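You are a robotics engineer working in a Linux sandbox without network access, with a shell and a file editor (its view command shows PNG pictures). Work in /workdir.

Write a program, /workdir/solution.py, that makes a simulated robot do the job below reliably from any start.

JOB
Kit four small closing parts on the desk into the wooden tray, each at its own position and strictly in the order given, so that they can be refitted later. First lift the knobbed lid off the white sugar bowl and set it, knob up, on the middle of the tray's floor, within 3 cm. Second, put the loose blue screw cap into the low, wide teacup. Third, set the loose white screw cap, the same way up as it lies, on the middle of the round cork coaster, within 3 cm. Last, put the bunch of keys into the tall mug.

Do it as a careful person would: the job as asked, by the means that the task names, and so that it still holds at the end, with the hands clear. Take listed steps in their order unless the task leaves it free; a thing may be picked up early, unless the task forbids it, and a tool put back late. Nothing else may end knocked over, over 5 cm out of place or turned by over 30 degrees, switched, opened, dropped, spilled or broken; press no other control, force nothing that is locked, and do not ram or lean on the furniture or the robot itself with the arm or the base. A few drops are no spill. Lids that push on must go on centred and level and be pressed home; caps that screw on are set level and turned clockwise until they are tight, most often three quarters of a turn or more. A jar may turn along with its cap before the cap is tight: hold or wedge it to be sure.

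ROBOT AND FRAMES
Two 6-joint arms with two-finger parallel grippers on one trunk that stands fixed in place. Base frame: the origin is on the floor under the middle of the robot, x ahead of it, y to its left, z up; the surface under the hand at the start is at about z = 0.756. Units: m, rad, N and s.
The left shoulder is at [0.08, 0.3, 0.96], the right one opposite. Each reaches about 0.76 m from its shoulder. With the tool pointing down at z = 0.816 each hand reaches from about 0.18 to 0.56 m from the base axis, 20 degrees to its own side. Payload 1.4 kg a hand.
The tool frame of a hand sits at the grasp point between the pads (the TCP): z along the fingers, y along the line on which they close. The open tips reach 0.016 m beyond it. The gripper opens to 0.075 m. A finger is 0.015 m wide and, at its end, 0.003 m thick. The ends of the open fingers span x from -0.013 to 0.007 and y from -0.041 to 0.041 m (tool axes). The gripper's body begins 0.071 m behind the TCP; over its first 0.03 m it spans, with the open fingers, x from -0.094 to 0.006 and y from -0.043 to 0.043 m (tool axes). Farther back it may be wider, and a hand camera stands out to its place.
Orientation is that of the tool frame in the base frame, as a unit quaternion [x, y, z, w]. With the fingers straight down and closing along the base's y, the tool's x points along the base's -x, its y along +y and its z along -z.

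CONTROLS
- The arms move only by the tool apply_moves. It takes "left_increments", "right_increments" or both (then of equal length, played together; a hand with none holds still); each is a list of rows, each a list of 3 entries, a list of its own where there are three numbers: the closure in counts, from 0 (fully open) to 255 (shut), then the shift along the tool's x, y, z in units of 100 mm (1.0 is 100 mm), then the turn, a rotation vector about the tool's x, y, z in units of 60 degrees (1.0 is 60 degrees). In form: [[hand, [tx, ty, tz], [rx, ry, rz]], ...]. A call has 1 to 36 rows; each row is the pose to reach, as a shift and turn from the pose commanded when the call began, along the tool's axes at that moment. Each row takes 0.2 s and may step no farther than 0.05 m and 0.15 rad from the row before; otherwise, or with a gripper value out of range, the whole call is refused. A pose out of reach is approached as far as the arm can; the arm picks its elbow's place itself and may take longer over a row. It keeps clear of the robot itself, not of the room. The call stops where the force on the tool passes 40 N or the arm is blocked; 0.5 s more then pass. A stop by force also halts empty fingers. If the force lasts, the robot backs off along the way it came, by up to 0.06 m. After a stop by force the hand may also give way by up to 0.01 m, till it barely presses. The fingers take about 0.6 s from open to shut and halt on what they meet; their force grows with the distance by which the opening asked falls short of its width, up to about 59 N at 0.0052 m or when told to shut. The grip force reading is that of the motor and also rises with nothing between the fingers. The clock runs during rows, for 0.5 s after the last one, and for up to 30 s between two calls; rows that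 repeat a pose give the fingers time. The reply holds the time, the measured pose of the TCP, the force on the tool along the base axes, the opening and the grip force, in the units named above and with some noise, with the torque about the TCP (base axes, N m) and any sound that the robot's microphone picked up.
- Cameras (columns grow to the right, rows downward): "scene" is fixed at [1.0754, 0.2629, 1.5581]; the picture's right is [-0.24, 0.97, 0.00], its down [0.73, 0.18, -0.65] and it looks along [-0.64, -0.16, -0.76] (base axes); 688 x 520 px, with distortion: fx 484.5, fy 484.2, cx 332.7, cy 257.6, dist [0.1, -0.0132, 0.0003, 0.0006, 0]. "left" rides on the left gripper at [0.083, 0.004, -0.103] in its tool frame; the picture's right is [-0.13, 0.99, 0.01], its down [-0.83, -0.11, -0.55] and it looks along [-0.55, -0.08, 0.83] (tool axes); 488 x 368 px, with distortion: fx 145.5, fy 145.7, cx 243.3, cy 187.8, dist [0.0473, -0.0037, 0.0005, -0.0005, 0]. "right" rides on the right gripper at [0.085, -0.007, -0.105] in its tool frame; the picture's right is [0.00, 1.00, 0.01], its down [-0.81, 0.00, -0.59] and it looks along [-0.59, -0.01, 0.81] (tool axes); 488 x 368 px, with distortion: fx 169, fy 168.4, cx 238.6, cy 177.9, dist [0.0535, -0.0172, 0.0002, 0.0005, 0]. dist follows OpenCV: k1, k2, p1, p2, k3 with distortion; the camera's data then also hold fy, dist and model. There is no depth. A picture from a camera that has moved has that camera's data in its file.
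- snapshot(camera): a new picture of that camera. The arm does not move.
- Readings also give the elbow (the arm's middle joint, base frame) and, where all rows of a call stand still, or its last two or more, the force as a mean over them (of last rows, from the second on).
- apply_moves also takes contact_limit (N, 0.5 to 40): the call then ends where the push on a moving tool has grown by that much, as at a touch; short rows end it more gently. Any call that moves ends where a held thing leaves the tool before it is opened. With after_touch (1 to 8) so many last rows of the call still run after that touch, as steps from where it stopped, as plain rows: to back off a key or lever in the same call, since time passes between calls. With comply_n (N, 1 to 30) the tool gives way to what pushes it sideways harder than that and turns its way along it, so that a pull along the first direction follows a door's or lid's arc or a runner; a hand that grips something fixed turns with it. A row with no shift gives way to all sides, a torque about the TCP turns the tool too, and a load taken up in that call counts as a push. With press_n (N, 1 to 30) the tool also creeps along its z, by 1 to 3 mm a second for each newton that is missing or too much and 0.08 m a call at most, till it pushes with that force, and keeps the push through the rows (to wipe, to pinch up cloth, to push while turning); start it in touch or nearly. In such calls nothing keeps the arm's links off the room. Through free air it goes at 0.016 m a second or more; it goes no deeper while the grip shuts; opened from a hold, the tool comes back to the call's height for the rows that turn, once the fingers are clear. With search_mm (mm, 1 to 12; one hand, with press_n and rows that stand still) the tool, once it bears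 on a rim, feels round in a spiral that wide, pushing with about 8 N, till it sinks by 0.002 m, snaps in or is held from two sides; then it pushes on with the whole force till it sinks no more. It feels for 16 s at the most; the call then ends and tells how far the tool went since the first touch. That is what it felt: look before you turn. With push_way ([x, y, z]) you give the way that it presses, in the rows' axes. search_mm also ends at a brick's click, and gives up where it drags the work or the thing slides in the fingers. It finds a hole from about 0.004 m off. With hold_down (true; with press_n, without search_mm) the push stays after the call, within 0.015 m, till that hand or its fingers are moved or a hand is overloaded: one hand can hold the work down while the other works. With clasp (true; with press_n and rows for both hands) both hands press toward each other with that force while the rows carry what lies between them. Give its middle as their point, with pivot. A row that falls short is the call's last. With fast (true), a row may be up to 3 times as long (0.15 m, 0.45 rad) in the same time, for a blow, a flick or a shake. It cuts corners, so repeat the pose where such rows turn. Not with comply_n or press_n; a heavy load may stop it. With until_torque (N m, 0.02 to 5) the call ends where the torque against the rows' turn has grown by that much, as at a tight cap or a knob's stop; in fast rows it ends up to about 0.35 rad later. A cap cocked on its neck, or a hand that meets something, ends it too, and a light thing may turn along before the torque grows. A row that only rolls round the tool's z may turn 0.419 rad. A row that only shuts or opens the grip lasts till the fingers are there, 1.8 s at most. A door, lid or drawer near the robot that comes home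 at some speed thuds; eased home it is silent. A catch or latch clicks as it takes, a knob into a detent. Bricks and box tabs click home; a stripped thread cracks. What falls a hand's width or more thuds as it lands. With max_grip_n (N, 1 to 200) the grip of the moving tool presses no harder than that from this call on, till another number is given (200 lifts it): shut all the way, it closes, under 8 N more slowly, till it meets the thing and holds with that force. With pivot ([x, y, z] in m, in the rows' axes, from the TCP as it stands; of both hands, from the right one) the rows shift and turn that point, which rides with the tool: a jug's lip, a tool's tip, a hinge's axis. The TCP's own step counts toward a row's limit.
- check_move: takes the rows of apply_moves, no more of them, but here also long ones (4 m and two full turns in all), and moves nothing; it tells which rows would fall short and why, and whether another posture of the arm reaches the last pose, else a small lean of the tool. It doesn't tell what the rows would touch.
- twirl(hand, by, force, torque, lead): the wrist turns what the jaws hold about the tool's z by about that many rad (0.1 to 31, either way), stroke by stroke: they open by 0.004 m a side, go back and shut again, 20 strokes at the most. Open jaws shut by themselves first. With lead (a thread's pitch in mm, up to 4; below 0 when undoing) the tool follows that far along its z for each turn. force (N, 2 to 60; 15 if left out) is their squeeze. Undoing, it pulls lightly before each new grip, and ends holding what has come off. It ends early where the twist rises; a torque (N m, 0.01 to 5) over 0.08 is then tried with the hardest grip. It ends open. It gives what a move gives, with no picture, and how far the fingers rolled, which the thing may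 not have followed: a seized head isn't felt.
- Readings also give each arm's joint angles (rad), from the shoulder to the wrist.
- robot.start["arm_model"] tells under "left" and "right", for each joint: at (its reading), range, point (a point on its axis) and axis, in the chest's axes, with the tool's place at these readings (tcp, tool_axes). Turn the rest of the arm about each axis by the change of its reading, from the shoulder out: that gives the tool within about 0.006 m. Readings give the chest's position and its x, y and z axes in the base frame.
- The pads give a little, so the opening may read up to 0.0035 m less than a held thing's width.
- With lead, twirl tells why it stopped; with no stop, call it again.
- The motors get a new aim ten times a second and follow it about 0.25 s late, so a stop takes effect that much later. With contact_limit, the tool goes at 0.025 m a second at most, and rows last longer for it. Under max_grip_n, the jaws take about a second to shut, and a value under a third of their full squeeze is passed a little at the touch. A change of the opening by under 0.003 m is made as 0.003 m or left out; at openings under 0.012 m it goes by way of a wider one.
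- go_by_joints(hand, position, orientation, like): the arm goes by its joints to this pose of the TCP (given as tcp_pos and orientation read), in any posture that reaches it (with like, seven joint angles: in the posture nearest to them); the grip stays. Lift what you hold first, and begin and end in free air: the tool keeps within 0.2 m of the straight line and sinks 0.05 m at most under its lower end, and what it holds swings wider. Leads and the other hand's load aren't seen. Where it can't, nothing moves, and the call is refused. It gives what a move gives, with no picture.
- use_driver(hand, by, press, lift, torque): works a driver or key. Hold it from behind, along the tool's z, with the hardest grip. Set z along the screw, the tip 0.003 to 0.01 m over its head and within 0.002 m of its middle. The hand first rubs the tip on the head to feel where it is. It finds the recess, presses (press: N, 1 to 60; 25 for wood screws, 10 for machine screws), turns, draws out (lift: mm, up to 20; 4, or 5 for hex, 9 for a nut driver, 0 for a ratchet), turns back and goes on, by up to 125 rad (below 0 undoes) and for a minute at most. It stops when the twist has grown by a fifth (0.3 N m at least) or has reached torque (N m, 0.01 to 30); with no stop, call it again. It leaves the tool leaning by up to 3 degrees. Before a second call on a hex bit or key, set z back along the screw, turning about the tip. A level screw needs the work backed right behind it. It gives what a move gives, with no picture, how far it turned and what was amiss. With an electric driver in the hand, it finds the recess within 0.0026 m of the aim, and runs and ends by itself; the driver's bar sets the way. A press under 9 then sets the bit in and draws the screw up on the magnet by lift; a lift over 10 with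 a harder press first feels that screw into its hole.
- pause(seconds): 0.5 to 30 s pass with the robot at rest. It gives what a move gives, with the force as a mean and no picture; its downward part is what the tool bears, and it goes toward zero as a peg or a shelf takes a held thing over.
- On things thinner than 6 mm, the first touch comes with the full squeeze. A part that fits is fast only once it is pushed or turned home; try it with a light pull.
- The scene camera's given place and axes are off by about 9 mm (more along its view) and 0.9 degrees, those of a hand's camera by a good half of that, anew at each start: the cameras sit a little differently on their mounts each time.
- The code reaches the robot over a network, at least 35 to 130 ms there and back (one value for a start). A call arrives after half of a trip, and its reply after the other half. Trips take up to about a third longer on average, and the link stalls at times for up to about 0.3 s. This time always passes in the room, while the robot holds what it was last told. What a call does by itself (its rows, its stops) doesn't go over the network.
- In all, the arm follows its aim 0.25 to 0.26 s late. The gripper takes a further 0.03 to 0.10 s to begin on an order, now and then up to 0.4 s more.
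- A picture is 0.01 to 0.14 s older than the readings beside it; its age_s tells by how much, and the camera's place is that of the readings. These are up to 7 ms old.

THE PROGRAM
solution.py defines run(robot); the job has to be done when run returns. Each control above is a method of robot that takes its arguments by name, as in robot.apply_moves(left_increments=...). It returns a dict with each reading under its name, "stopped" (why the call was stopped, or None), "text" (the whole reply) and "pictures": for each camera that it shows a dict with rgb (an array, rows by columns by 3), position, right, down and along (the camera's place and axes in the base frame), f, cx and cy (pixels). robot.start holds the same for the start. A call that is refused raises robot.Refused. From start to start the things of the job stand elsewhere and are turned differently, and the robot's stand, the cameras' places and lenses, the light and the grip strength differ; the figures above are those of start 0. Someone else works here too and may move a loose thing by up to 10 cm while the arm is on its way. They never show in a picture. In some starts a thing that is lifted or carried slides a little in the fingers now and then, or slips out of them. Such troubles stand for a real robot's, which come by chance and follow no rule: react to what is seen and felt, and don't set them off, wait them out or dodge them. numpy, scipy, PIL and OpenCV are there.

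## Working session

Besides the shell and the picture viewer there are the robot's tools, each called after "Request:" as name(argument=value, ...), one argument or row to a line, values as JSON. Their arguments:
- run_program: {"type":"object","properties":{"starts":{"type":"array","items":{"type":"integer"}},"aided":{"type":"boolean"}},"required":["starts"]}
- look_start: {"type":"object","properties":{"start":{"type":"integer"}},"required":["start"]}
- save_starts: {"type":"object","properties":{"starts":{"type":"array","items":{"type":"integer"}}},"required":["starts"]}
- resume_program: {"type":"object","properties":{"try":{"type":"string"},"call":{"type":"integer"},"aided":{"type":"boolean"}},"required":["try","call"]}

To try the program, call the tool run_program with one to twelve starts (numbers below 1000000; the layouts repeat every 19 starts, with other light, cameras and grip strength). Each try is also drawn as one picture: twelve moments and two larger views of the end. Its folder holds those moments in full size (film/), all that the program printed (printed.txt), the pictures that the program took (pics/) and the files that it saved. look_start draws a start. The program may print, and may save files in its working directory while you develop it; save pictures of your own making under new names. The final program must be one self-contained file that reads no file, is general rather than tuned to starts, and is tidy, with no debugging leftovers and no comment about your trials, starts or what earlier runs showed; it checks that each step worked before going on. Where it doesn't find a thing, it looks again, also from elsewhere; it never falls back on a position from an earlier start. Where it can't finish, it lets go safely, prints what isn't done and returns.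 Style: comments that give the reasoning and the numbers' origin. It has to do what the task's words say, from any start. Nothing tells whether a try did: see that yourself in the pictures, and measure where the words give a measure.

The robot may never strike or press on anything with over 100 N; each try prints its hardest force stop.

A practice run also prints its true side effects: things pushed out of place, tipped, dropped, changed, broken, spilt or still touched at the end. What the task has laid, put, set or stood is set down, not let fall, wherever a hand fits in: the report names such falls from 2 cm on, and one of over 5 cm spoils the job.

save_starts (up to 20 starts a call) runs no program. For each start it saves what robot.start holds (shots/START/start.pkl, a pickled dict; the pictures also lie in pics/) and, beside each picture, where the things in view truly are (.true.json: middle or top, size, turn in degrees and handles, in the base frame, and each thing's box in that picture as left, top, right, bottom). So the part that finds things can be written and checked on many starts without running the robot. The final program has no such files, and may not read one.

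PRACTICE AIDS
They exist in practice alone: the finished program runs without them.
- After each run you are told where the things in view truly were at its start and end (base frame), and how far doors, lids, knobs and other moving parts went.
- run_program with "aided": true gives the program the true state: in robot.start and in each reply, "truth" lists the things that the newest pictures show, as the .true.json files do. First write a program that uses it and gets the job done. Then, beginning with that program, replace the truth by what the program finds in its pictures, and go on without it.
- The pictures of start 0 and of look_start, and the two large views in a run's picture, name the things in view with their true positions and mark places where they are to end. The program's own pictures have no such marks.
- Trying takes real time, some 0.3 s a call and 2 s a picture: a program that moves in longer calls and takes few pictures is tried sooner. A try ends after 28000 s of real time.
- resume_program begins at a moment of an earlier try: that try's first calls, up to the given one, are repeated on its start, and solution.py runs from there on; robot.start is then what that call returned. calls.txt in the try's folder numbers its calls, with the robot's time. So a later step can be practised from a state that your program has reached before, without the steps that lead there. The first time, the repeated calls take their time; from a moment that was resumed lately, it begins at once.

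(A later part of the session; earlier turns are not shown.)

Request:
run_program(
  starts=[110,111,112,113,114,115,116,117,118,119,120,121],
)

```text
start 110: the program ran to its end; ended at 263 s after 181 calls; force stops 0; side effects: none; picture: runs/021_start110/film.png
truly, at the start (base frame, m): sugar bowl lid middle [0.484, 0.233, 0.83], turned 26.0 degrees; wooden tray middle [0.577, -0.014, 0.785], turned -137.0 degrees; bottle cap middle [0.329, 0.041, 0.761], turned 131.0 degrees; teacup middle [0.453, -0.085, 0.794], turned 133.0 degrees; bottle cap middle [0.601, 0.294, 0.761], turned 127.0 degrees; coaster middle [0.633, 0.133, 0.766], turned 133.0 degrees; bunch of keys middle [0.369, 0.151, 0.758], turned 173.0 degrees; mug middle [0.708, 0.036, 0.811], turned 133.0 degrees; used glass middle [0.452, -0.34, 0.804], turned -170.0 degrees; crumpled tissue middle [0.389, -0.219, 0.767]; sugar bowl middle [0.484, 0.233, 0.787], turned 140.0 degrees; crumpled tissue middle [0.352, -0.415, 0.765]; leftover water bottle middle [0.502, -0.46, 0.861], turned -130.0 degrees; bottle cap middle [0.502, -0.46, 0.964], turned -130.0 degrees; crumpled tissue middle [0.172, -0.432, 0.765]; empty drink can middle [0.615, -0.506, 0.809], turned -124.0 degrees
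truly, at the end (base frame, m): sugar bowl lid middle [0.579, -0.014, 0.781], turned 7.0 degrees; wooden tray middle [0.577, -0.014, 0.785], turned -137.0 degrees; bottle cap middle [0.46, -0.094, 0.777], turned 123.0 degrees; teacup middle [0.453, -0.085, 0.794], turned 133.0 degrees; bottle cap middle [0.633, 0.131, 0.776], turned 132.0 degrees; coaster middle [0.632, 0.133, 0.766], turned 133.0 degrees; bunch of keys middle [0.726, 0.025, 0.803], turned -25.0 degrees; mug middle [0.708, 0.036, 0.811], turned 133.0 degrees; bottle cap middle [0.502, -0.46, 0.964], turned -130.0 degrees; crumpled tissue middle [0.389, -0.219, 0.767]; used glass middle [0.452, -0.34, 0.804], turned -170.0 degrees; crumpled tissue middle [0.352, -0.415, 0.765]; crumpled tissue middle [0.172, -0.432, 0.765]; sugar bowl middle [0.483, 0.233, 0.787], turned 139.0 degrees; leftover water bottle middle [0.502, -0.46, 0.861], turned -130.0 degrees; crumpled tissue middle [0.188, -0.62, 0.766]
truly, parts that move: desk left drawer slides from 0 (shut) to 350 (open) mm: 0 at the start, 0 to 0 on the way, 0 at the end
All four parts are kitted.

start 111: the program ran to its end; ended at 215 s after 159 calls; force stops 0; side effects: none; picture: runs/021_start111/film.png
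truly, at the start (base frame, m): sugar bowl lid middle [0.503, 0.211, 0.827], turned -97.0 degrees; wooden tray middle [0.597, -0.009, 0.782], turned -133.0 degrees; bottle cap middle [0.337, 0.026, 0.758], turned 139.0 degrees; teacup middle [0.478, -0.09, 0.791], turned 137.0 degrees; bottle cap middle [0.584, 0.316, 0.758], turned 134.0 degrees; coaster middle [0.642, 0.141, 0.763], turned 137.0 degrees; bunch of keys middle [0.389, 0.143, 0.754], turned -58.0 degrees; mug middle [0.724, 0.05, 0.807], turned 137.0 degrees; used glass middle [0.49, -0.344, 0.801], turned 120.0 degrees; crumpled tissue middle [0.424, -0.228, 0.764]; sugar bowl middle [0.503, 0.211, 0.783], turned 125.0 degrees; crumpled tissue middle [0.401, -0.426, 0.762]; leftover water bottle middle [0.559, -0.462, 0.857], turned -124.0 degrees; bottle cap middle [0.559, -0.462, 0.96], turned -124.0 degrees; crumpled tissue middle [0.223, -0.456, 0.762]; empty water bottle middle [0.483, -0.556, 0.857], turned 118.0 degrees
truly, at the end (base frame, m): sugar bowl lid middle [0.598, -0.011, 0.778], turned -114.0 degrees; wooden tray middle [0.597, -0.009, 0.782], turned -133.0 degrees; bottle cap middle [0.486, -0.099, 0.774], turned 116.0 degrees; teacup middle [0.478, -0.09, 0.791], turned 136.0 degrees; bottle cap middle [0.646, 0.139, 0.773], turned 140.0 degrees; coaster middle [0.642, 0.14, 0.763], turned 137.0 degrees; bunch of keys middle [0.744, 0.038, 0.801], turned -16.0 degrees; mug middle [0.724, 0.05, 0.807], turned 137.0 degrees; crumpled tissue middle [0.424, -0.228, 0.764]; crumpled tissue middle [0.223, -0.456, 0.762]; crumpled tissue middle [0.401, -0.426, 0.762]; used glass middle [0.49, -0.344, 0.801], turned 120.0 degrees; bottle cap middle [0.559, -0.462, 0.96], turned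 -124.0 degrees; sugar bowl middle [0.502, 0.212, 0.783], turned 126.0 degrees; leftover water bottle middle [0.559, -0.462, 0.857], turned -124.0 degrees; empty water bottle middle [0.483, -0.556, 0.857], turned 118.0 degrees
truly, parts that move: desk left drawer slides from 0 (shut) to 350 (open) mm: 0 at the start, 0 to 0 on the way, 0 at the end; kettle lid turns from 0 (shut) to 82 (open) degrees: -0 at the start, -0 to -0 on the way, -0 at the end
All four parts are kitted.

start 112: the program ran to its end; ended at 226 s after 171 calls; force stops 0; side effects: none; picture: runs/021_start112/film.png
truly, at the start (base frame, m): sugar bowl lid middle [0.47, 0.268, 0.841], turned 17.0 degrees; wooden tray middle [0.591, 0.032, 0.796], turned -129.0 degrees; bottle cap middle [0.32, 0.053, 0.772], turned 140.0 degrees; teacup middle [0.478, -0.056, 0.805], turned 141.0 degrees; bottle cap middle [0.549, 0.348, 0.772], turned 142.0 degrees; coaster middle [0.626, 0.184, 0.777], turned 141.0 degrees; bunch of keys middle [0.369, 0.128, 0.768], turned -69.0 degrees; mug middle [0.714, 0.099, 0.821], turned 141.0 degrees; sugar bowl middle [0.47, 0.268, 0.797], turned 159.0 degrees; crumpled tissue middle [0.424, -0.398, 0.776]; crumpled tissue middle [0.434, -0.198, 0.778]; used glass middle [0.53, -0.313, 0.815], turned -168.0 degrees; leftover water bottle middle [0.578, -0.417, 0.871], turned -125.0 degrees; crumpled tissue middle [0.249, -0.439, 0.776]; bottle cap middle [0.578, -0.417, 0.974], turned -125.0 degrees; empty water bottle middle [0.533, -0.502, 0.871], turned 158.0 degrees
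truly, at the end (base frame, m): sugar bowl lid middle [0.595, 0.03, 0.792], turned -3.0 degrees; wooden tray middle [0.591, 0.032, 0.796], turned -129.0 degrees; bottle cap middle [0.486, -0.065, 0.788], turned 115.0 degrees; teacup middle [0.478, -0.057, 0.805], turned 140.0 degrees; bottle cap middle [0.626, 0.182, 0.787], turned 176.0 degrees; coaster middle [0.626, 0.184, 0.777], turned 141.0 degrees; bunch of keys middle [0.725, 0.093, 0.805], turned -29.0 degrees; mug middle [0.714, 0.099, 0.821], turned 141.0 degrees; crumpled tissue middle [0.249, -0.439, 0.776]; sugar bowl middle [0.469, 0.268, 0.797], turned 159.0 degrees; crumpled tissue middle [0.434, -0.198, 0.778]; crumpled tissue middle [0.424, -0.398, 0.776]; bottle cap middle [0.578, -0.417, 0.974], turned -125.0 degrees; used glass middle [0.53, -0.313, 0.815], turned -168.0 degrees; leftover water bottle middle [0.578, -0.417, 0.871], turned -125.0 degrees; empty water bottle middle [0.533, -0.502, 0.871], turned 158.0 degrees
truly, parts that move: desk left drawer slides from 0 (shut) to 350 (open) mm: 0 at the start, 0 to 0 on the way, 0 at the end; kettle lid turns from 0 (shut) to 82 (open) degrees: -0 at the start, -0 to -0 on the way, -0 at the end
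All four parts are kitted.

start 113: the program ran to its end; ended at 288 s after 205 calls; force stops 0; side effects: none; picture: runs/021_start113/film.png
truly, at the start (base frame, m): sugar bowl lid middle [0.466, 0.236, 0.84], turned -60.0 degrees; wooden tray middle [0.572, 0.003, 0.795], turned -135.0 degrees; bottle cap middle [0.3, 0.062, 0.771], turned 129.0 degrees; teacup middle [0.45, -0.073, 0.804], turned 135.0 degrees; bottle cap middle [0.57, 0.303, 0.771], turned 132.0 degrees; coaster middle [0.622, 0.151, 0.776], turned 135.0 degrees; bunch of keys middle [0.395, 0.13, 0.768], turned 155.0 degrees; mug middle [0.701, 0.058, 0.821], turned 135.0 degrees; used glass middle [0.468, -0.322, 0.814], turned 87.0 degrees; sugar bowl middle [0.466, 0.236, 0.797], turned 121.0 degrees; crumpled tissue middle [0.392, -0.21, 0.777]; crumpled tissue middle [0.362, -0.407, 0.775]; leftover water bottle middle [0.499, -0.453, 0.871], turned -120.0 degrees; bottle cap middle [0.499, -0.453, 0.974], turned -120.0 degrees; crumpled tissue middle [0.183, -0.431, 0.775]; empty drink can middle [0.634, -0.476, 0.822], turned -167.0 degrees
truly, at the end (base frame, m): sugar bowl lid middle [0.572, 0.002, 0.791], turned -78.0 degrees; wooden tray middle [0.572, 0.003, 0.795], turned -135.0 degrees; bottle cap middle [0.463, -0.079, 0.787], turned 103.0 degrees; teacup middle [0.45, -0.073, 0.804], turned 135.0 degrees; bottle cap middle [0.625, 0.151, 0.786], turned 131.0 degrees; coaster middle [0.622, 0.151, 0.776], turned 135.0 degrees; bunch of keys middle [0.709, 0.049, 0.805], turned -25.0 degrees; mug middle [0.701, 0.058, 0.821], turned 135.0 degrees; bottle cap middle [0.499, -0.453, 0.974], turned -120.0 degrees; crumpled tissue middle [0.392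, -0.21, 0.777]; crumpled tissue middle [0.362, -0.407, 0.775]; used glass middle [0.468, -0.322, 0.814], turned 87.0 degrees; crumpled tissue middle [0.183, -0.431, 0.775]; sugar bowl middle [0.464, 0.236, 0.797], turned 121.0 degrees; leftover water bottle middle [0.499, -0.453, 0.871], turned -120.0 degrees; empty water bottle middle [0.45, -0.602, 0.871], turned 177.0 degrees
All four parts are kitted.

start 114: the program ran to its end; ended at 10 s after 11 calls; force stops 0; side effects: none; picture: runs/021_start114/film.png
truly, at the start (base frame, m): sugar bowl lid middle [0.479, 0.268, 0.832], turned 44.0 degrees; wooden tray middle [0.593, 0.041, 0.787], turned -132.0 degrees; bottle cap middle [0.34, 0.068, 0.763], turned 143.0 degrees; teacup middle [0.477, -0.043, 0.796], turned 138.0 degrees; bottle cap middle [0.573, 0.34, 0.763], turned 136.0 degrees; coaster middle [0.634, 0.192, 0.768], turned 138.0 degrees; bunch of keys middle [0.362, 0.151, 0.759], turned 9.0 degrees; mug middle [0.718, 0.103, 0.812], turned 138.0 degrees; sugar bowl middle [0.479, 0.268, 0.788], turned 150.0 degrees; used glass middle [0.499, -0.287, 0.806], turned 170.0 degrees; crumpled tissue middle [0.409, -0.382, 0.767]; crumpled tissue middle [0.427, -0.183, 0.769]; leftover water bottle middle [0.544, -0.415, 0.862], turned -120.0 degrees; bottle cap middle [0.544, -0.415, 0.965], turned -120.0 degrees; crumpled tissue middle [0.232, -0.417, 0.767]; empty drink can middle [0.673, -0.431, 0.818], turned -94.0 degrees
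truly, at the end (base frame, m): sugar bowl lid middle [0.479, 0.268, 0.832], turned 44.0 degrees; wooden tray middle [0.593, 0.041, 0.787], turned -132.0 degrees; bottle cap middle [0.34, 0.068, 0.763], turned 143.0 degrees; teacup middle [0.477, -0.043, 0.796], turned 138.0 degrees; bottle cap middle [0.573, 0.34, 0.763], turned 136.0 degrees; coaster middle [0.634, 0.192, 0.768], turned 138.0 degrees; bunch of keys middle [0.362, 0.151, 0.759], turned 9.0 degrees; mug middle [0.718, 0.103, 0.812], turned 138.0 degrees; crumpled tissue middle [0.232, -0.417, 0.767]; bottle cap middle [0.544, -0.415, 0.965], turned -120.0 degrees; crumpled tissue middle [0.409, -0.382, 0.767]; sugar bowl middle [0.479, 0.268, 0.788], turned 150.0 degrees; crumpled tissue middle [0.427, -0.183, 0.769]; used glass middle [0.499, -0.287, 0.806], turned 170.0 degrees; leftover water bottle middle [0.544, -0.415, 0.862], turned -120.0 degrees; crumpled tissue middle [0.267, -0.602, 0.767]
Setback: the tray isn't in sight.
Setback: the tray isn't in sight.
Setback: the tray isn't in sight.
Setback: the tray isn't in sight.
Setback: the tray isn't in sight.
Setback: the tray isn't in sight.
Setback: the tray isn't in sight.
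Setback: the tray isn't in sight.
Setback: the tray isn't in sight.
Not done: the lid on the middle of the tray; the blue cap into the teacup; the white cap on the coaster; the keys into the mug.

start 115: the program ran to its end; ended at 234 s after 179 calls; force stops 0; side effects: none; picture: runs/021_start115/film.png
truly, at the start (base frame, m): sugar bowl lid middle [0.405, -0.042, 0.844], turned 37.0 degrees; wooden tray middle [0.645, 0.017, 0.799], turned -50.0 degrees; bottle cap middle [0.569, -0.243, 0.775], turned -139.0 degrees; teacup middle [0.71, -0.111, 0.808], turned -140.0 degrees; bottle cap middle [0.328, 0.055, 0.775], turned -136.0 degrees; coaster middle [0.502, 0.081, 0.78], turned -140.0 degrees; bunch of keys middle [0.491, -0.17, 0.771], turned 89.0 degrees; mug middle [0.602, 0.151, 0.824], turned -140.0 degrees; blue cleaning cloth middle [0.375, 0.397, 0.779], its own corners [[0.39, 0.494, 0.771], [0.38, 0.49, 0.776], [0.361, 0.496, 0.778], [0.391, 0.491, 0.785]], 29% lying open; teaspoon middle [0.52, 0.284, 0.775], turned -138.0 degrees; desk left drawer middle [0.251, 0.338, 0.665], slid to 0.0 (shut 0.0, open 0.35); sugar bowl middle [0.405, -0.042, 0.8], turned -158.0 degrees; kettle middle [0.584, 0.53, 0.882], turned 130.0 degrees; kettle base middle [0.604, 0.506, 0.779], turned 130.0 degrees
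truly, at the end (base frame, m): sugar bowl lid middle [0.645, 0.018, 0.795], turned 81.0 degrees; wooden tray middle [0.645, 0.017, 0.799], turned -50.0 degrees; bottle cap middle [0.719, -0.101, 0.791], turned -113.0 degrees; teacup middle [0.71, -0.111, 0.808], turned -140.0 degrees; bottle cap middle [0.505, 0.081, 0.79], turned -135.0 degrees; coaster middle [0.502, 0.081, 0.78], turned -140.0 degrees; bunch of keys middle [0.61, 0.164, 0.807], turned 32.0 degrees; mug middle [0.602, 0.151, 0.824], turned -140.0 degrees; blue cleaning cloth middle [0.375, 0.397, 0.779], its own corners [[0.39, 0.494, 0.771], [0.38, 0.49, 0.776], [0.361, 0.496, 0.778], [0.391, 0.491, 0.785]], 29% lying open; teaspoon middle [0.52, 0.284, 0.775], turned -138.0 degrees; desk left drawer middle [0.251, 0.338, 0.665], slid to 0.0 (shut 0.0, open 0.35); sugar bowl middle [0.403, -0.041, 0.8], turned -159.0 degrees; kettle lid middle [0.601, 0.508, 0.982], turned to -0.0 degrees (shut 0.0, open 82.0); kettle middle [0.584, 0.53, 0.882], turned 130.0 degrees
truly, parts that move: desk left drawer slides from 0 (shut) to 350 (open) mm: 0 at the start, 0 to 0 on the way, 0 at the end; kettle lid turns from 0 (shut) to 82 (open) degrees: -0 at the start, -0 to -0 on the way, -0 at the end; table lamp switch slides from 0 (shut) to 2 (open) mm: -0 at the start, -0 to -0 on the way, -0 at the end
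Setback: the right arm was stopped: stopped in row 7 (right hand): the held thing left the tool; the commanded pose is now the measured one.
All four parts are kitted.

start 116: the program ran to its end; ended at 83 s after 60 calls; force stops 0; side effects: none; picture: runs/021_start116/film.png
truly, at the start (base frame, m): sugar bowl lid middle [0.49, 0.083, 0.834], turned 1.0 degrees; wooden tray middle [0.706, -0.019, 0.789], turned -91.0 degrees; bottle cap middle [0.49, -0.156, 0.765], turned 174.0 degrees; teacup middle [0.672, -0.159, 0.798], turned 179.0 degrees; bottle cap middle [0.495, 0.211, 0.765], turned 178.0 degrees; coaster middle [0.638, 0.122, 0.77], turned 179.0 degrees; bunch of keys middle [0.491, -0.031, 0.762], turned 8.0 degrees; mug middle [0.76, 0.11, 0.815], turned 179.0 degrees; sugar bowl middle [0.49, 0.083, 0.791], turned 173.0 degrees; crumpled tissue middle [0.726, -0.297, 0.771]; teaspoon middle [0.756, 0.26, 0.765], turned 168.0 degrees; desk left drawer middle [0.615, 0.481, 0.656], slid to 0.0 (shut 0.0, open 0.35); blue cleaning cloth middle [0.747, 0.445, 0.77], its own corners [[0.821, 0.509, 0.761], [0.812, 0.512, 0.767], [0.802, 0.529, 0.768], [0.821, 0.506, 0.776]], 29% lying open; sponge middle [0.715, 0.596, 0.774]
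truly, at the end (base frame, m): sugar bowl lid middle [0.49, 0.083, 0.839], turned -1.0 degrees; wooden tray middle [0.706, -0.019, 0.789], turned -91.0 degrees; bottle cap middle [0.49, -0.156, 0.765], turned 174.0 degrees; teacup middle [0.672, -0.159, 0.798], turned 179.0 degrees; bottle cap middle [0.495, 0.211, 0.765], turned 178.0 degrees; coaster middle [0.638, 0.122, 0.77], turned 179.0 degrees; bunch of keys middle [0.491, -0.031, 0.762], turned 8.0 degrees; mug middle [0.76, 0.11, 0.815], turned 179.0 degrees; sugar bowl middle [0.486, 0.08, 0.791], turned 173.0 degrees
truly, parts that move: desk left drawer slides from 0 (shut) to 350 (open) mm: 0 at the start, 0 to 0 on the way, 0 at the end
Setback: the tray is out of the right hand's reach.
Setback: no hand can take the lid to the tray.
Setback: no hand can take the lid to the tray.
Setback: no hand can take the lid to the tray.
Setback: no hand can take the lid to the tray.
Setback: no hand can take the lid to the tray.
Setback: no hand can take the lid to the tray.
Setback: no hand can take the lid to the tray.
Not done: the lid on the middle of the tray; the blue cap into the teacup; the white cap on the coaster; the keys into the mug.

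start 117: the program ran to its end; ended at 212 s after 165 calls; force stops 0; side effects: none; picture: runs/021_start117/film.png
truly, at the start (base frame, m): sugar bowl lid middle [0.41, -0.036, 0.844], turned 164.0 degrees; wooden tray middle [0.637, 0.033, 0.799], turned -50.0 degrees; bottle cap middle [0.559, -0.215, 0.775], turned -136.0 degrees; teacup middle [0.704, -0.094, 0.808], turned -140.0 degrees; bottle cap middle [0.338, 0.066, 0.775], turned -141.0 degrees; coaster middle [0.493, 0.094, 0.78], turned -140.0 degrees; bunch of keys middle [0.469, -0.138, 0.771], turned 70.0 degrees; mug middle [0.592, 0.166, 0.825], turned -140.0 degrees; teaspoon middle [0.422, 0.293, 0.775], turned -122.0 degrees; blue cleaning cloth middle [0.362, 0.409, 0.779], its own corners [[0.375, 0.505, 0.771], [0.366, 0.502, 0.777], [0.347, 0.508, 0.778], [0.377, 0.503, 0.786]], 29% lying open; desk left drawer middle [0.238, 0.348, 0.666], slid to 0.0 (shut 0.0, open 0.35); sponge middle [0.238, 0.507, 0.784]; sugar bowl middle [0.41, -0.036, 0.801], turned -152.0 degrees; kettle middle [0.569, 0.545, 0.882], turned 130.0 degrees; kettle lid middle [0.586, 0.523, 0.983], turned to -0.0 degrees (shut 0.0, open 82.0); kettle base middle [0.589, 0.521, 0.78], turned 130.0 degrees
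truly, at the end (base frame, m): sugar bowl lid middle [0.636, 0.026, 0.795], turned -164.0 degrees; wooden tray middle [0.637, 0.033, 0.799], turned -50.0 degrees; bottle cap middle [0.714, -0.085, 0.791], turned -114.0 degrees; teacup middle [0.704, -0.094, 0.808], turned -139.0 degrees; bottle cap middle [0.495, 0.094, 0.79], turned -147.0 degrees; coaster middle [0.493, 0.094, 0.78], turned -140.0 degrees; bunch of keys middle [0.606, 0.181, 0.816], turned 39.0 degrees; mug middle [0.592, 0.166, 0.825], turned -140.0 degrees; blue cleaning cloth middle [0.362, 0.409, 0.779], its own corners [[0.375, 0.505, 0.771], [0.366, 0.502, 0.777], [0.347, 0.508, 0.778], [0.377, 0.503, 0.786]], 29% lying open; teaspoon middle [0.422, 0.293, 0.775], turned -122.0 degrees; sponge middle [0.238, 0.507, 0.784]; spray bottle trigger middle [0.165, 0.622, 0.993], turned to -0.0 degrees (shut 0.0, open 20.0); spray bottle middle [0.157, 0.586, 0.903], turned -102.0 degrees; desk left drawer middle [0.238, 0.348, 0.666], slid to 0.0 (shut 0.0, open 0.35); sugar bowl middle [0.41, -0.036, 0.801], turned -152.0 degrees; kettle lid middle [0.586, 0.523, 0.983], turned to -0.0 degrees (shut 0.0, open 82.0)
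truly, parts that move: desk left drawer slides from 0 (shut) to 350 (open) mm: 0 at the start, 0 to 0 on the way, 0 at the end; kettle lid turns from 0 (shut) to 82 (open) degrees: -0 at the start, -0 to -0 on the way, -0 at the end; spray bottle trigger turns from 0 (shut) to 20 (open) degrees: -0 at the start, -0 to -0 on the way, -0 at the end
All four parts are kitted.

start 118: the program ran to its end; ended at 211 s after 161 calls; force stops 0; side effects: none; picture: runs/021_start118/film.png
truly, at the start (base frame, m): sugar bowl lid middle [0.498, 0.238, 0.826], turned -140.0 degrees; wooden tray middle [0.596, 0.01, 0.781], turned -136.0 degrees; bottle cap middle [0.329, 0.076, 0.757], turned 131.0 degrees; teacup middle [0.474, -0.064, 0.79], turned 134.0 degrees; bottle cap middle [0.603, 0.314, 0.757], turned 129.0 degrees; coaster middle [0.648, 0.158, 0.762], turned 134.0 degrees; bunch of keys middle [0.419, 0.184, 0.754], turned -134.0 degrees; mug middle [0.726, 0.063, 0.807], turned 134.0 degrees; used glass middle [0.475, -0.321, 0.8], turned 76.0 degrees; crumpled tissue middle [0.413, -0.2, 0.763]; crumpled tissue middle [0.381, -0.397, 0.762]; sugar bowl middle [0.498, 0.238, 0.783], turned 135.0 degrees; leftover water bottle middle [0.518, -0.436, 0.857], turned -128.0 degrees; bottle cap middle [0.518, -0.436, 0.96], turned -128.0 degrees; crumpled tissue middle [0.202, -0.418, 0.762]; empty drink can middle [0.64, -0.461, 0.812], turned -119.0 degrees
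truly, at the end (base frame, m): sugar bowl lid middle [0.597, 0.008, 0.777], turned -163.0 degrees; wooden tray middle [0.596, 0.01, 0.781], turned -136.0 degrees; bottle cap middle [0.483, -0.071, 0.773], turned 106.0 degrees; teacup middle [0.474, -0.064, 0.79], turned 134.0 degrees; bottle cap middle [0.647, 0.155, 0.772], turned 130.0 degrees; coaster middle [0.648, 0.158, 0.762], turned 134.0 degrees; bunch of keys middle [0.744, 0.053, 0.799], turned -26.0 degrees; mug middle [0.726, 0.063, 0.807], turned 134.0 degrees; bottle cap middle [0.518, -0.436, 0.96], turned -128.0 degrees; crumpled tissue middle [0.202, -0.418, 0.762]; crumpled tissue middle [0.381, -0.397, 0.762]; crumpled tissue middle [0.413, -0.2, 0.763]; used glass middle [0.475, -0.321, 0.8], turned 76.0 degrees; leftover water bottle middle [0.518, -0.436, 0.857], turned -128.0 degrees; sugar bowl middle [0.497, 0.238, 0.783], turned 135.0 degrees; crumpled tissue middle [0.222, -0.606, 0.762]
All four parts are kitted.

start 119: the program ran to its end; ended at 224 s after 165 calls; force stops 0; side effects: none; picture: runs/021_start119/film.png
truly, at the start (base frame, m): sugar bowl lid middle [0.479, 0.273, 0.833], turned 176.0 degrees; wooden tray middle [0.594, 0.061, 0.788], turned -129.0 degrees; bottle cap middle [0.325, 0.095, 0.764], turned 146.0 degrees; teacup middle [0.48, -0.027, 0.797], turned 141.0 degrees; bottle cap middle [0.554, 0.382, 0.764], turned 145.0 degrees; coaster middle [0.628, 0.214, 0.769], turned 141.0 degrees; bunch of keys middle [0.367, 0.165, 0.76], turned 13.0 degrees; mug middle [0.716, 0.129, 0.813], turned 141.0 degrees; crumpled tissue middle [0.427, -0.369, 0.768]; used glass middle [0.533, -0.276, 0.807], turned 148.0 degrees; crumpled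 tissue middle [0.437, -0.169, 0.77]; leftover water bottle middle [0.575, -0.394, 0.863], turned -124.0 degrees; crumpled tissue middle [0.252, -0.411, 0.768]; bottle cap middle [0.575, -0.394, 0.966], turned -124.0 degrees; empty water bottle middle [0.642, -0.507, 0.863], turned 101.0 degrees; crumpled tissue middle [0.294, -0.595, 0.768]
truly, at the end (base frame, m): sugar bowl lid middle [0.597, 0.059, 0.784], turned 152.0 degrees; wooden tray middle [0.594, 0.061, 0.788], turned -129.0 degrees; bottle cap middle [0.492, -0.036, 0.78], turned 93.0 degrees; teacup middle [0.48, -0.027, 0.797], turned 141.0 degrees; bottle cap middle [0.629, 0.213, 0.779], turned 147.0 degrees; coaster middle [0.628, 0.214, 0.769], turned 141.0 degrees; bunch of keys middle [0.726, 0.122, 0.797], turned -20.0 degrees; mug middle [0.716, 0.129, 0.813], turned 141.0 degrees; crumpled tissue middle [0.252, -0.411, 0.768]; crumpled tissue middle [0.427, -0.369, 0.768]; sugar bowl middle [0.478, 0.274, 0.789], turned 131.0 degrees; bottle cap middle [0.575, -0.394, 0.966], turned -124.0 degrees; crumpled tissue middle [0.437, -0.169, 0.77]; used glass middle [0.533, -0.276, 0.807], turned 148.0 degrees; leftover water bottle middle [0.575, -0.394, 0.863], turned -124.0 degrees; crumpled tissue middle [0.294, -0.595, 0.768]
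truly, parts that move: desk left drawer slides from 0 (shut) to 350 (open) mm: 0 at the start, 0 to 0 on the way, 0 at the end; kettle lid turns from 0 (shut) to 82 (open) degrees: -0 at the start, -0 to -0 on the way, -0 at the end
All four parts are kitted.

start 120: the program ran to its end; ended at 271 s after 200 calls; force stops 0; side effects: none; picture: runs/021_start120/film.png
truly, at the start (base frame, m): sugar bowl lid middle [0.368, -0.048, 0.84], turned 104.0 degrees; wooden tray middle [0.607, 0.042, 0.795], turned -49.0 degrees; bottle cap middle [0.539, -0.205, 0.771], turned -144.0 degrees; teacup middle [0.676, -0.085, 0.804], turned -139.0 degrees; bottle cap middle [0.31, 0.065, 0.771], turned -134.0 degrees; coaster middle [0.462, 0.101, 0.776], turned -139.0 degrees; bunch of keys middle [0.48, -0.158, 0.767], turned 171.0 degrees; mug middle [0.561, 0.174, 0.821], turned -139.0 degrees; teaspoon middle [0.424, 0.326, 0.771], turned -134.0 degrees; blue cleaning cloth middle [0.327, 0.414, 0.775], its own corners [[0.339, 0.511, 0.767], [0.33, 0.507, 0.773], [0.311, 0.513, 0.774], [0.341, 0.508, 0.782]], 29% lying open; sugar bowl middle [0.368, -0.048, 0.797], turned -139.0 degrees; kettle middle [0.532, 0.552, 0.878], turned 131.0 degrees; kettle lid middle [0.55, 0.531, 0.979], turned to -0.0 degrees (shut 0.0, open 82.0); desk left drawer middle [0.205, 0.352, 0.662], slid to 0.0 (shut 0.0, open 0.35); kettle base middle [0.553, 0.529, 0.776], turned 131.0 degrees; sponge middle [0.17, 0.505, 0.78]
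truly, at the end (base frame, m): sugar bowl lid middle [0.606, 0.042, 0.791], turned 148.0 degrees; wooden tray middle [0.607, 0.042, 0.795], turned -49.0 degrees; bottle cap middle [0.688, -0.074, 0.787], turned -138.0 degrees; teacup middle [0.675, -0.084, 0.804], turned -139.0 degrees; bottle cap middle [0.459, 0.103, 0.786], turned -133.0 degrees; coaster middle [0.462, 0.101, 0.776], turned -139.0 degrees; bunch of keys middle [0.576, 0.19, 0.813], turned 48.0 degrees; mug middle [0.561, 0.174, 0.821], turned -139.0 degrees; blue cleaning cloth middle [0.327, 0.414, 0.775], its own corners [[0.339, 0.511, 0.767], [0.33, 0.507, 0.773], [0.311, 0.513, 0.774], [0.341, 0.508, 0.782]], 29% lying open; teaspoon middle [0.424, 0.326, 0.771], turned -134.0 degrees; sponge middle [0.17, 0.505, 0.78]; sugar bowl middle [0.367, -0.047, 0.797], turned -139.0 degrees; kettle lid middle [0.55, 0.531, 0.979], turned to -0.0 degrees (shut 0.0, open 82.0); desk left drawer middle [0.205, 0.352, 0.662], slid to 0.0 (shut 0.0, open 0.35); spray bottle trigger middle [0.157, 0.657, 0.989], turned to -0.0 degrees (shut 0.0, open 20.0); kettle middle [0.532, 0.552, 0.878], turned 131.0 degrees
truly, parts that move: kettle lid turns from 0 (shut) to 82 (open) degrees: -0 at the start, -0 to -0 on the way, -0 at the end; desk left drawer slides from 0 (shut) to 350 (open) mm: 0 at the start, 0 to 0 on the way, 0 at the end; spray bottle trigger turns from 0 (shut) to 20 (open) degrees: -0 at the start, -0 to -0 on the way, -0 at the end; table lamp switch slides from 0 (shut) to 2 (open) mm: -0 at the start, -0 to -0 on the way, -0 at the end
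All four parts are kitted.

start 121: the program ran to its end; ended at 214 s after 168 calls; force stops 0; side effects: none; picture: runs/021_start121/film.png
truly, at the start (base frame, m): sugar bowl lid middle [0.529, 0.182, 0.835], turned 134.0 degrees; wooden tray middle [0.627, -0.045, 0.79], turned -136.0 degrees; bottle cap middle [0.369, 0.001, 0.766], turned 129.0 degrees; teacup middle [0.503, -0.118, 0.799], turned 134.0 degrees; bottle cap middle [0.625, 0.258, 0.766], turned 133.0 degrees; coaster middle [0.68, 0.103, 0.771], turned 134.0 degrees; bunch of keys middle [0.448, 0.118, 0.763], turned -171.0 degrees; mug middle [0.757, 0.007, 0.816], turned 134.0 degrees; crumpled tissue middle [0.442, -0.253, 0.772]; used glass middle [0.513, -0.361, 0.809], turned 149.0 degrees; crumpled tissue middle [0.407, -0.45, 0.771]; sugar bowl middle [0.529, 0.182, 0.792], turned 134.0 degrees; leftover water bottle middle [0.559, -0.493, 0.866], turned -131.0 degrees; crumpled tissue middle [0.228, -0.469, 0.771]; bottle cap middle [0.559, -0.493, 0.969], turned -131.0 degrees; empty water bottle middle [0.464, -0.624, 0.866], turned -162.0 degrees
truly, at the end (base frame, m): sugar bowl lid middle [0.62, -0.041, 0.786], turned 114.0 degrees; wooden tray middle [0.627, -0.045, 0.79], turned -136.0 degrees; bottle cap middle [0.511, -0.129, 0.782], turned 84.0 degrees; teacup middle [0.503, -0.119, 0.799], turned 133.0 degrees; bottle cap middle [0.67, 0.101, 0.781], turned 102.0 degrees; coaster middle [0.68, 0.102, 0.771], turned 134.0 degrees; bunch of keys middle [0.764, 0.002, 0.807], turned -108.0 degrees; mug middle [0.756, 0.007, 0.816], turned 133.0 degrees; crumpled tissue middle [0.442, -0.253, 0.772]; crumpled tissue middle [0.228, -0.469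, 0.771]; crumpled tissue middle [0.407, -0.45, 0.771]; used glass middle [0.513, -0.361, 0.809], turned 149.0 degrees; bottle cap middle [0.559, -0.493, 0.969], turned -131.0 degrees; sugar bowl middle [0.528, 0.182, 0.792], turned 134.0 degrees; leftover water bottle middle [0.559, -0.493, 0.866], turned -131.0 degrees; empty water bottle middle [0.464, -0.624, 0.866], turned -162.0 degrees
truly, parts that move: desk left drawer slides from 0 (shut) to 350 (open) mm: 0 at the start, 0 to 0 on the way, 0 at the end; kettle lid turns from 0 (shut) to 82 (open) degrees: -0 at the start, -0 to -0 on the way, -0 at the end
All four parts are kitted.
```

View /workdir/runs/021_start114/pics/004_scene.png

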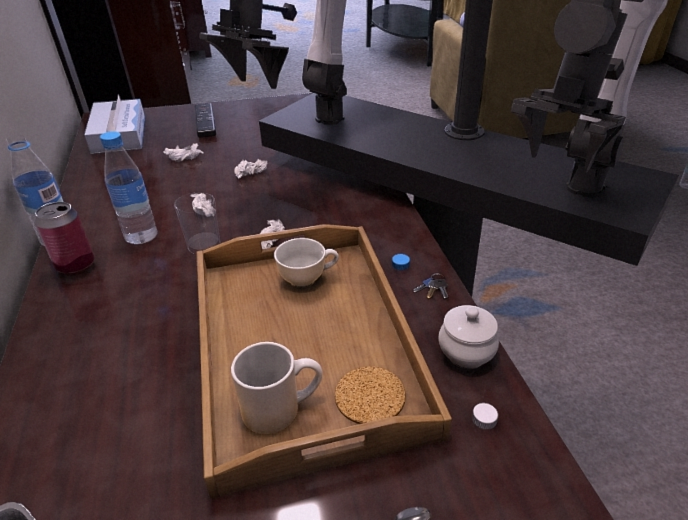

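```bash
cd /workdir; cat dev/e1.py; ls runs/021_start114/pics | head; cat runs/021_start114/pics/004_scene.json | head -c 600; ls shots | wc -l
```

```text
import sys,pickle,json,time,numpy as np,sol
from sol import *
np.set_printoptions(precision=1,suppress=True,linewidth=200)
def truth(tr):
    o={};caps=[]
    for t in tr:
        k={'wooden tray':'tray','teacup':'teacup','mug':'mug','bottle cap':'cap','sugar bowl lid':'lid','sugar bowl':'bowl','coaster':'coaster','bunch of keys':'keys'}.get(t['name'])
        if k is None or t['centre'][2]>0.94: continue
        c=np.array(t['centre']);yaw=np.radians(t['yaw']);c[2]=t['foot_top_z'][0];c-=about(Z,yaw)[:,0]*dict(teacup=0.0118,mug=0.0181).get(k,0)
        o.setdefault(k,[]).append(np.r_[c,yaw,t.get('tilt',0)])
    return o
def errors(b,tr,align=True):
    T=truth(tr);t=T['tray'][0];e=b['tray'];dy=(t[3]-e[3]+np.pi/2)%np.pi-np.pi/2;o={}
    for n in sorted(b.found):
        k='cap' if 'cap' in n else n
        if k not in T or n=='tray': continue
        p=t[:2]+about(Z,dy)[:2,:2]@(b[n][:2]-e[:2]) if align else b[n][:2]
        o[n]=round(min(norm(p-q[:2]) for q in T[k])*1000,1)
        if n=='keys': o['kyaw']=round(np.degrees((b[n][3]+dy-T[k][0][3]+np.pi)%(2*np.pi)-np.pi))
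    return {k:float(v) for k,v in o.items()}
if __name__=='__main__':
  for i in map(int,sys.argv[1:]):
    d=pickle.load(open(f'/workdir/shots/{i}/start.pkl','rb'));tr=json.load(open(f'/workdir/shots/{i}/pics/000_scene.true.json'))['things']
    N=[];sol.note=lambda *a:N.append(a)
    t=time.time();s=Sight();seen=s.take_in(View(d['pictures']['scene']),set(SHAPES))
    r=[a[1] for a in N if a[0]=='round']
    print(i,f'{time.time()-t:.0f}s','miss',set(SHAPES)-seen,' '.join(f'{k[:4]} {v}' for k,v in errors(s.belief,tr).items()),'|',' '.join(f'{a[0][0]}{a[1]:.2f}' for a in N if a[0]!='round'),' '.join(f'{k[0]}{v[0]:.2f}' for k,v in r[0].items()) if r else '')
000_left.json
000_left.png
000_right.json
000_right.png
000_scene.json
000_scene.png
003_scene.json
003_scene.png
004_scene.json
004_scene.png
{"position": [1.0829, 0.4847, 1.4099], "right": [-0.5645, 0.8254, 0.0], "down": [0.4886, 0.3341, -0.806], "along": [-0.6653, -0.455, -0.5919], "f": 564.0, "cx": 363.9, "cy": 252.1, "fy": 563.9, "dist": [0.1, -0.0112, -0.0006, -0.0004, 0], "model": "radial", "age_s": 0.091}20
```

Request:
save_starts(
  starts=[114,1001,1002,1003,1004,1005,1006,1007,1008,1009,1010,1011,1012,1013,1014,1015,1016,1017,1018,1019],
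)

```text
shots/114: start.pkl, pics/000_scene.true.json, pics/000_right.true.json, pics/000_left.true.json
shots/1001: start.pkl, pics/000_scene.true.json, pics/000_right.true.json, pics/000_left.true.json
shots/1002: start.pkl, pics/000_scene.true.json, pics/000_right.true.json, pics/000_left.true.json
shots/1003: start.pkl, pics/000_scene.true.json, pics/000_right.true.json, pics/000_left.true.json
shots/1004: start.pkl, pics/000_scene.true.json, pics/000_right.true.json, pics/000_left.true.json
shots/1005: start.pkl, pics/000_scene.true.json, pics/000_right.true.json, pics/000_left.true.json
shots/1006: start.pkl, pics/000_scene.true.json, pics/000_right.true.json, pics/000_left.true.json
shots/1007: start.pkl, pics/000_scene.true.json, pics/000_right.true.json, pics/000_left.true.json
shots/1008: start.pkl, pics/000_scene.true.json, pics/000_right.true.json, pics/000_left.true.json
shots/1009: start.pkl, pics/000_scene.true.json, pics/000_right.true.json, pics/000_left.true.json
shots/1010: start.pkl, pics/000_scene.true.json, pics/000_right.true.json, pics/000_left.true.json
shots/1011: start.pkl, pics/000_scene.true.json, pics/000_right.true.json, pics/000_left.true.json
shots/1012: start.pkl, pics/000_scene.true.json, pics/000_right.true.json, pics/000_left.true.json
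shots/1013: start.pkl, pics/000_scene.true.json, pics/000_right.true.json, pics/000_left.true.json
shots/1014: start.pkl, pics/000_scene.true.json, pics/000_right.true.json, pics/000_left.true.json
shots/1015: start.pkl, pics/000_scene.true.json, pics/000_right.true.json, pics/000_left.true.json
shots/1016: start.pkl, pics/000_scene.true.json, pics/000_right.true.json, pics/000_left.true.json
shots/1017: start.pkl, pics/000_scene.true.json, pics/000_right.true.json, pics/000_left.true.json
shots/1018: start.pkl, pics/000_scene.true.json, pics/000_right.true.json, pics/000_left.true.json
shots/1019: start.pkl, pics/000_scene.true.json, pics/000_right.true.json, pics/000_left.true.json
```

Request:
save_starts(
  starts=[20,21,22,23,24,25,26,27,28,29,30,31,32,33,34,35,36,37,38,39],
)

```text
shots/20: start.pkl, pics/000_scene.true.json, pics/000_right.true.json, pics/000_left.true.json
shots/21: start.pkl, pics/000_scene.true.json, pics/000_right.true.json, pics/000_left.true.json
shots/22: start.pkl, pics/000_scene.true.json, pics/000_right.true.json, pics/000_left.true.json
shots/23: start.pkl, pics/000_scene.true.json, pics/000_right.true.json, pics/000_left.true.json
shots/24: start.pkl, pics/000_scene.true.json, pics/000_right.true.json, pics/000_left.true.json
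shots/25: start.pkl, pics/000_scene.true.json, pics/000_right.true.json, pics/000_left.true.json
shots/26: start.pkl, pics/000_scene.true.json, pics/000_right.true.json, pics/000_left.true.json
shots/27: start.pkl, pics/000_scene.true.json, pics/000_right.true.json, pics/000_left.true.json
shots/28: start.pkl, pics/000_scene.true.json, pics/000_right.true.json, pics/000_left.true.json
shots/29: start.pkl, pics/000_scene.true.json, pics/000_right.true.json, pics/000_left.true.json
shots/30: start.pkl, pics/000_scene.true.json, pics/000_right.true.json, pics/000_left.true.json
shots/31: start.pkl, pics/000_scene.true.json, pics/000_right.true.json, pics/000_left.true.json
shots/32: start.pkl, pics/000_scene.true.json, pics/000_right.true.json, pics/000_left.true.json
shots/33: start.pkl, pics/000_scene.true.json, pics/000_right.true.json, pics/000_left.true.json
shots/34: start.pkl, pics/000_scene.true.json, pics/000_right.true.json, pics/000_left.true.json
shots/35: start.pkl, pics/000_scene.true.json, pics/000_right.true.json, pics/000_left.true.json
shots/36: start.pkl, pics/000_scene.true.json, pics/000_right.true.json, pics/000_left.true.json
shots/37: start.pkl, pics/000_scene.true.json, pics/000_right.true.json, pics/000_left.true.json
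shots/38: start.pkl, pics/000_scene.true.json, pics/000_right.true.json, pics/000_left.true.json
shots/39: start.pkl, pics/000_scene.true.json, pics/000_right.true.json, pics/000_left.true.json
```

Request:
save_starts(
  starts=[41,45,53,57,58,61,62,64,65,66,67,68,69,70,71,72,73,74,75,76],
)

```text
shots/41: start.pkl, pics/000_scene.true.json, pics/000_right.true.json, pics/000_left.true.json
shots/45: start.pkl, pics/000_scene.true.json, pics/000_right.true.json, pics/000_left.true.json
shots/53: start.pkl, pics/000_scene.true.json, pics/000_right.true.json, pics/000_left.true.json
shots/57: start.pkl, pics/000_scene.true.json, pics/000_right.true.json, pics/000_left.true.json
shots/58: start.pkl, pics/000_scene.true.json, pics/000_right.true.json, pics/000_left.true.json
shots/61: start.pkl, pics/000_scene.true.json, pics/000_right.true.json, pics/000_left.true.json
shots/62: start.pkl, pics/000_scene.true.json, pics/000_right.true.json, pics/000_left.true.json
shots/64: start.pkl, pics/000_scene.true.json, pics/000_right.true.json, pics/000_left.true.json
shots/65: start.pkl, pics/000_scene.true.json, pics/000_right.true.json, pics/000_left.true.json
shots/66: start.pkl, pics/000_scene.true.json, pics/000_right.true.json, pics/000_left.true.json
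shots/67: start.pkl, pics/000_scene.true.json, pics/000_right.true.json, pics/000_left.true.json
shots/68: start.pkl, pics/000_scene.true.json, pics/000_right.true.json, pics/000_left.true.json
shots/69: start.pkl, pics/000_scene.true.json, pics/000_right.true.json, pics/000_left.true.json
shots/70: start.pkl, pics/000_scene.true.json, pics/000_right.true.json, pics/000_left.true.json
shots/71: start.pkl, pics/000_scene.true.json, pics/000_right.true.json, pics/000_left.true.json
shots/72: start.pkl, pics/000_scene.true.json, pics/000_right.true.json, pics/000_left.true.json
shots/73: start.pkl, pics/000_scene.true.json, pics/000_right.true.json, pics/000_left.true.json
shots/74: start.pkl, pics/000_scene.true.json, pics/000_right.true.json, pics/000_left.true.json
shots/75: start.pkl, pics/000_scene.true.json, pics/000_right.true.json, pics/000_left.true.json
shots/76: start.pkl, pics/000_scene.true.json, pics/000_right.true.json, pics/000_left.true.json
```

Request:
save_starts(
  starts=[77,79,80,81,82,83,84,85,86,87,88,89,90,91,92,93,94,95,96,97],
)

```text
shots/77: start.pkl, pics/000_scene.true.json, pics/000_right.true.json, pics/000_left.true.json
shots/79: start.pkl, pics/000_scene.true.json, pics/000_right.true.json, pics/000_left.true.json
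shots/80: start.pkl, pics/000_scene.true.json, pics/000_right.true.json, pics/000_left.true.json
shots/81: start.pkl, pics/000_scene.true.json, pics/000_right.true.json, pics/000_left.true.json
shots/82: start.pkl, pics/000_scene.true.json, pics/000_right.true.json, pics/000_left.true.json
shots/83: start.pkl, pics/000_scene.true.json, pics/000_right.true.json, pics/000_left.true.json
shots/84: start.pkl, pics/000_scene.true.json, pics/000_right.true.json, pics/000_left.true.json
shots/85: start.pkl, pics/000_scene.true.json, pics/000_right.true.json, pics/000_left.true.json
shots/86: start.pkl, pics/000_scene.true.json, pics/000_right.true.json, pics/000_left.true.json
shots/87: start.pkl, pics/000_scene.true.json, pics/000_right.true.json, pics/000_left.true.json
shots/88: start.pkl, pics/000_scene.true.json, pics/000_right.true.json, pics/000_left.true.json
shots/89: start.pkl, pics/000_scene.true.json, pics/000_right.true.json, pics/000_left.true.json
shots/90: start.pkl, pics/000_scene.true.json, pics/000_right.true.json, pics/000_left.true.json
shots/91: start.pkl, pics/000_scene.true.json, pics/000_right.true.json, pics/000_left.true.json
shots/92: start.pkl, pics/000_scene.true.json, pics/000_right.true.json, pics/000_left.true.json
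shots/93: start.pkl, pics/000_scene.true.json, pics/000_right.true.json, pics/000_left.true.json
shots/94: start.pkl, pics/000_scene.true.json, pics/000_right.true.json, pics/000_left.true.json
shots/95: start.pkl, pics/000_scene.true.json, pics/000_right.true.json, pics/000_left.true.json
shots/96: start.pkl, pics/000_scene.true.json, pics/000_right.true.json, pics/000_left.true.json
shots/97: start.pkl, pics/000_scene.true.json, pics/000_right.true.json, pics/000_left.true.json
```

Request:
save_starts(
  starts=[900,901,902,903,904,905,906,907,908,909,910,911,912,913,914,915,916,917,918,919],
)

```text
shots/900: start.pkl, pics/000_scene.true.json, pics/000_right.true.json, pics/000_left.true.json
shots/901: start.pkl, pics/000_scene.true.json, pics/000_right.true.json, pics/000_left.true.json
shots/902: start.pkl, pics/000_scene.true.json, pics/000_right.true.json, pics/000_left.true.json
shots/903: start.pkl, pics/000_scene.true.json, pics/000_right.true.json, pics/000_left.true.json
shots/904: start.pkl, pics/000_scene.true.json, pics/000_right.true.json, pics/000_left.true.json
shots/905: start.pkl, pics/000_scene.true.json, pics/000_right.true.json, pics/000_left.true.json
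shots/906: start.pkl, pics/000_scene.true.json, pics/000_right.true.json, pics/000_left.true.json
shots/907: start.pkl, pics/000_scene.true.json, pics/000_right.true.json, pics/000_left.true.json
shots/908: start.pkl, pics/000_scene.true.json, pics/000_right.true.json, pics/000_left.true.json
shots/909: start.pkl, pics/000_scene.true.json, pics/000_right.true.json, pics/000_left.true.json
shots/910: start.pkl, pics/000_scene.true.json, pics/000_right.true.json, pics/000_left.true.json
shots/911: start.pkl, pics/000_scene.true.json, pics/000_right.true.json, pics/000_left.true.json
shots/912: start.pkl, pics/000_scene.true.json, pics/000_right.true.json, pics/000_left.true.json
shots/913: start.pkl, pics/000_scene.true.json, pics/000_right.true.json, pics/000_left.true.json
shots/914: start.pkl, pics/000_scene.true.json, pics/000_right.true.json, pics/000_left.true.json
shots/915: start.pkl, pics/000_scene.true.json, pics/000_right.true.json, pics/000_left.true.json
shots/916: start.pkl, pics/000_scene.true.json, pics/000_right.true.json, pics/000_left.true.json
shots/917: start.pkl, pics/000_scene.true.json, pics/000_right.true.json, pics/000_left.true.json
shots/918: start.pkl, pics/000_scene.true.json, pics/000_right.true.json, pics/000_left.true.json
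shots/919: start.pkl, pics/000_scene.true.json, pics/000_right.true.json, pics/000_left.true.json
```

Request:
save_starts(
  starts=[920,921,922,923,924,925,926,927,928,929,930,931,932,933,934,935,936,937,938,116],
)

```text
shots/920: start.pkl, pics/000_scene.true.json, pics/000_right.true.json, pics/000_left.true.json
shots/921: start.pkl, pics/000_scene.true.json, pics/000_right.true.json, pics/000_left.true.json
shots/922: start.pkl, pics/000_scene.true.json, pics/000_right.true.json, pics/000_left.true.json
shots/923: start.pkl, pics/000_scene.true.json, pics/000_right.true.json, pics/000_left.true.json
shots/924: start.pkl, pics/000_scene.true.json, pics/000_right.true.json, pics/000_left.true.json
shots/925: start.pkl, pics/000_scene.true.json, pics/000_right.true.json, pics/000_left.true.json
shots/926: start.pkl, pics/000_scene.true.json, pics/000_right.true.json, pics/000_left.true.json
shots/927: start.pkl, pics/000_scene.true.json, pics/000_right.true.json, pics/000_left.true.json
shots/928: start.pkl, pics/000_scene.true.json, pics/000_right.true.json, pics/000_left.true.json
shots/929: start.pkl, pics/000_scene.true.json, pics/000_right.true.json, pics/000_left.true.json
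shots/930: start.pkl, pics/000_scene.true.json, pics/000_right.true.json, pics/000_left.true.json
shots/931: start.pkl, pics/000_scene.true.json, pics/000_right.true.json, pics/000_left.true.json
shots/932: start.pkl, pics/000_scene.true.json, pics/000_right.true.json, pics/000_left.true.json
shots/933: start.pkl, pics/000_scene.true.json, pics/000_right.true.json, pics/000_left.true.json
shots/934: start.pkl, pics/000_scene.true.json, pics/000_right.true.json, pics/000_left.true.json
shots/935: start.pkl, pics/000_scene.true.json, pics/000_right.true.json, pics/000_left.true.json
shots/936: start.pkl, pics/000_scene.true.json, pics/000_right.true.json, pics/000_left.true.json
shots/937: start.pkl, pics/000_scene.true.json, pics/000_right.true.json, pics/000_left.true.json
shots/938: start.pkl, pics/000_scene.true.json, pics/000_right.true.json, pics/000_left.true.json
shots/116: start.pkl, pics/000_scene.true.json, pics/000_right.true.json, pics/000_left.true.json
```

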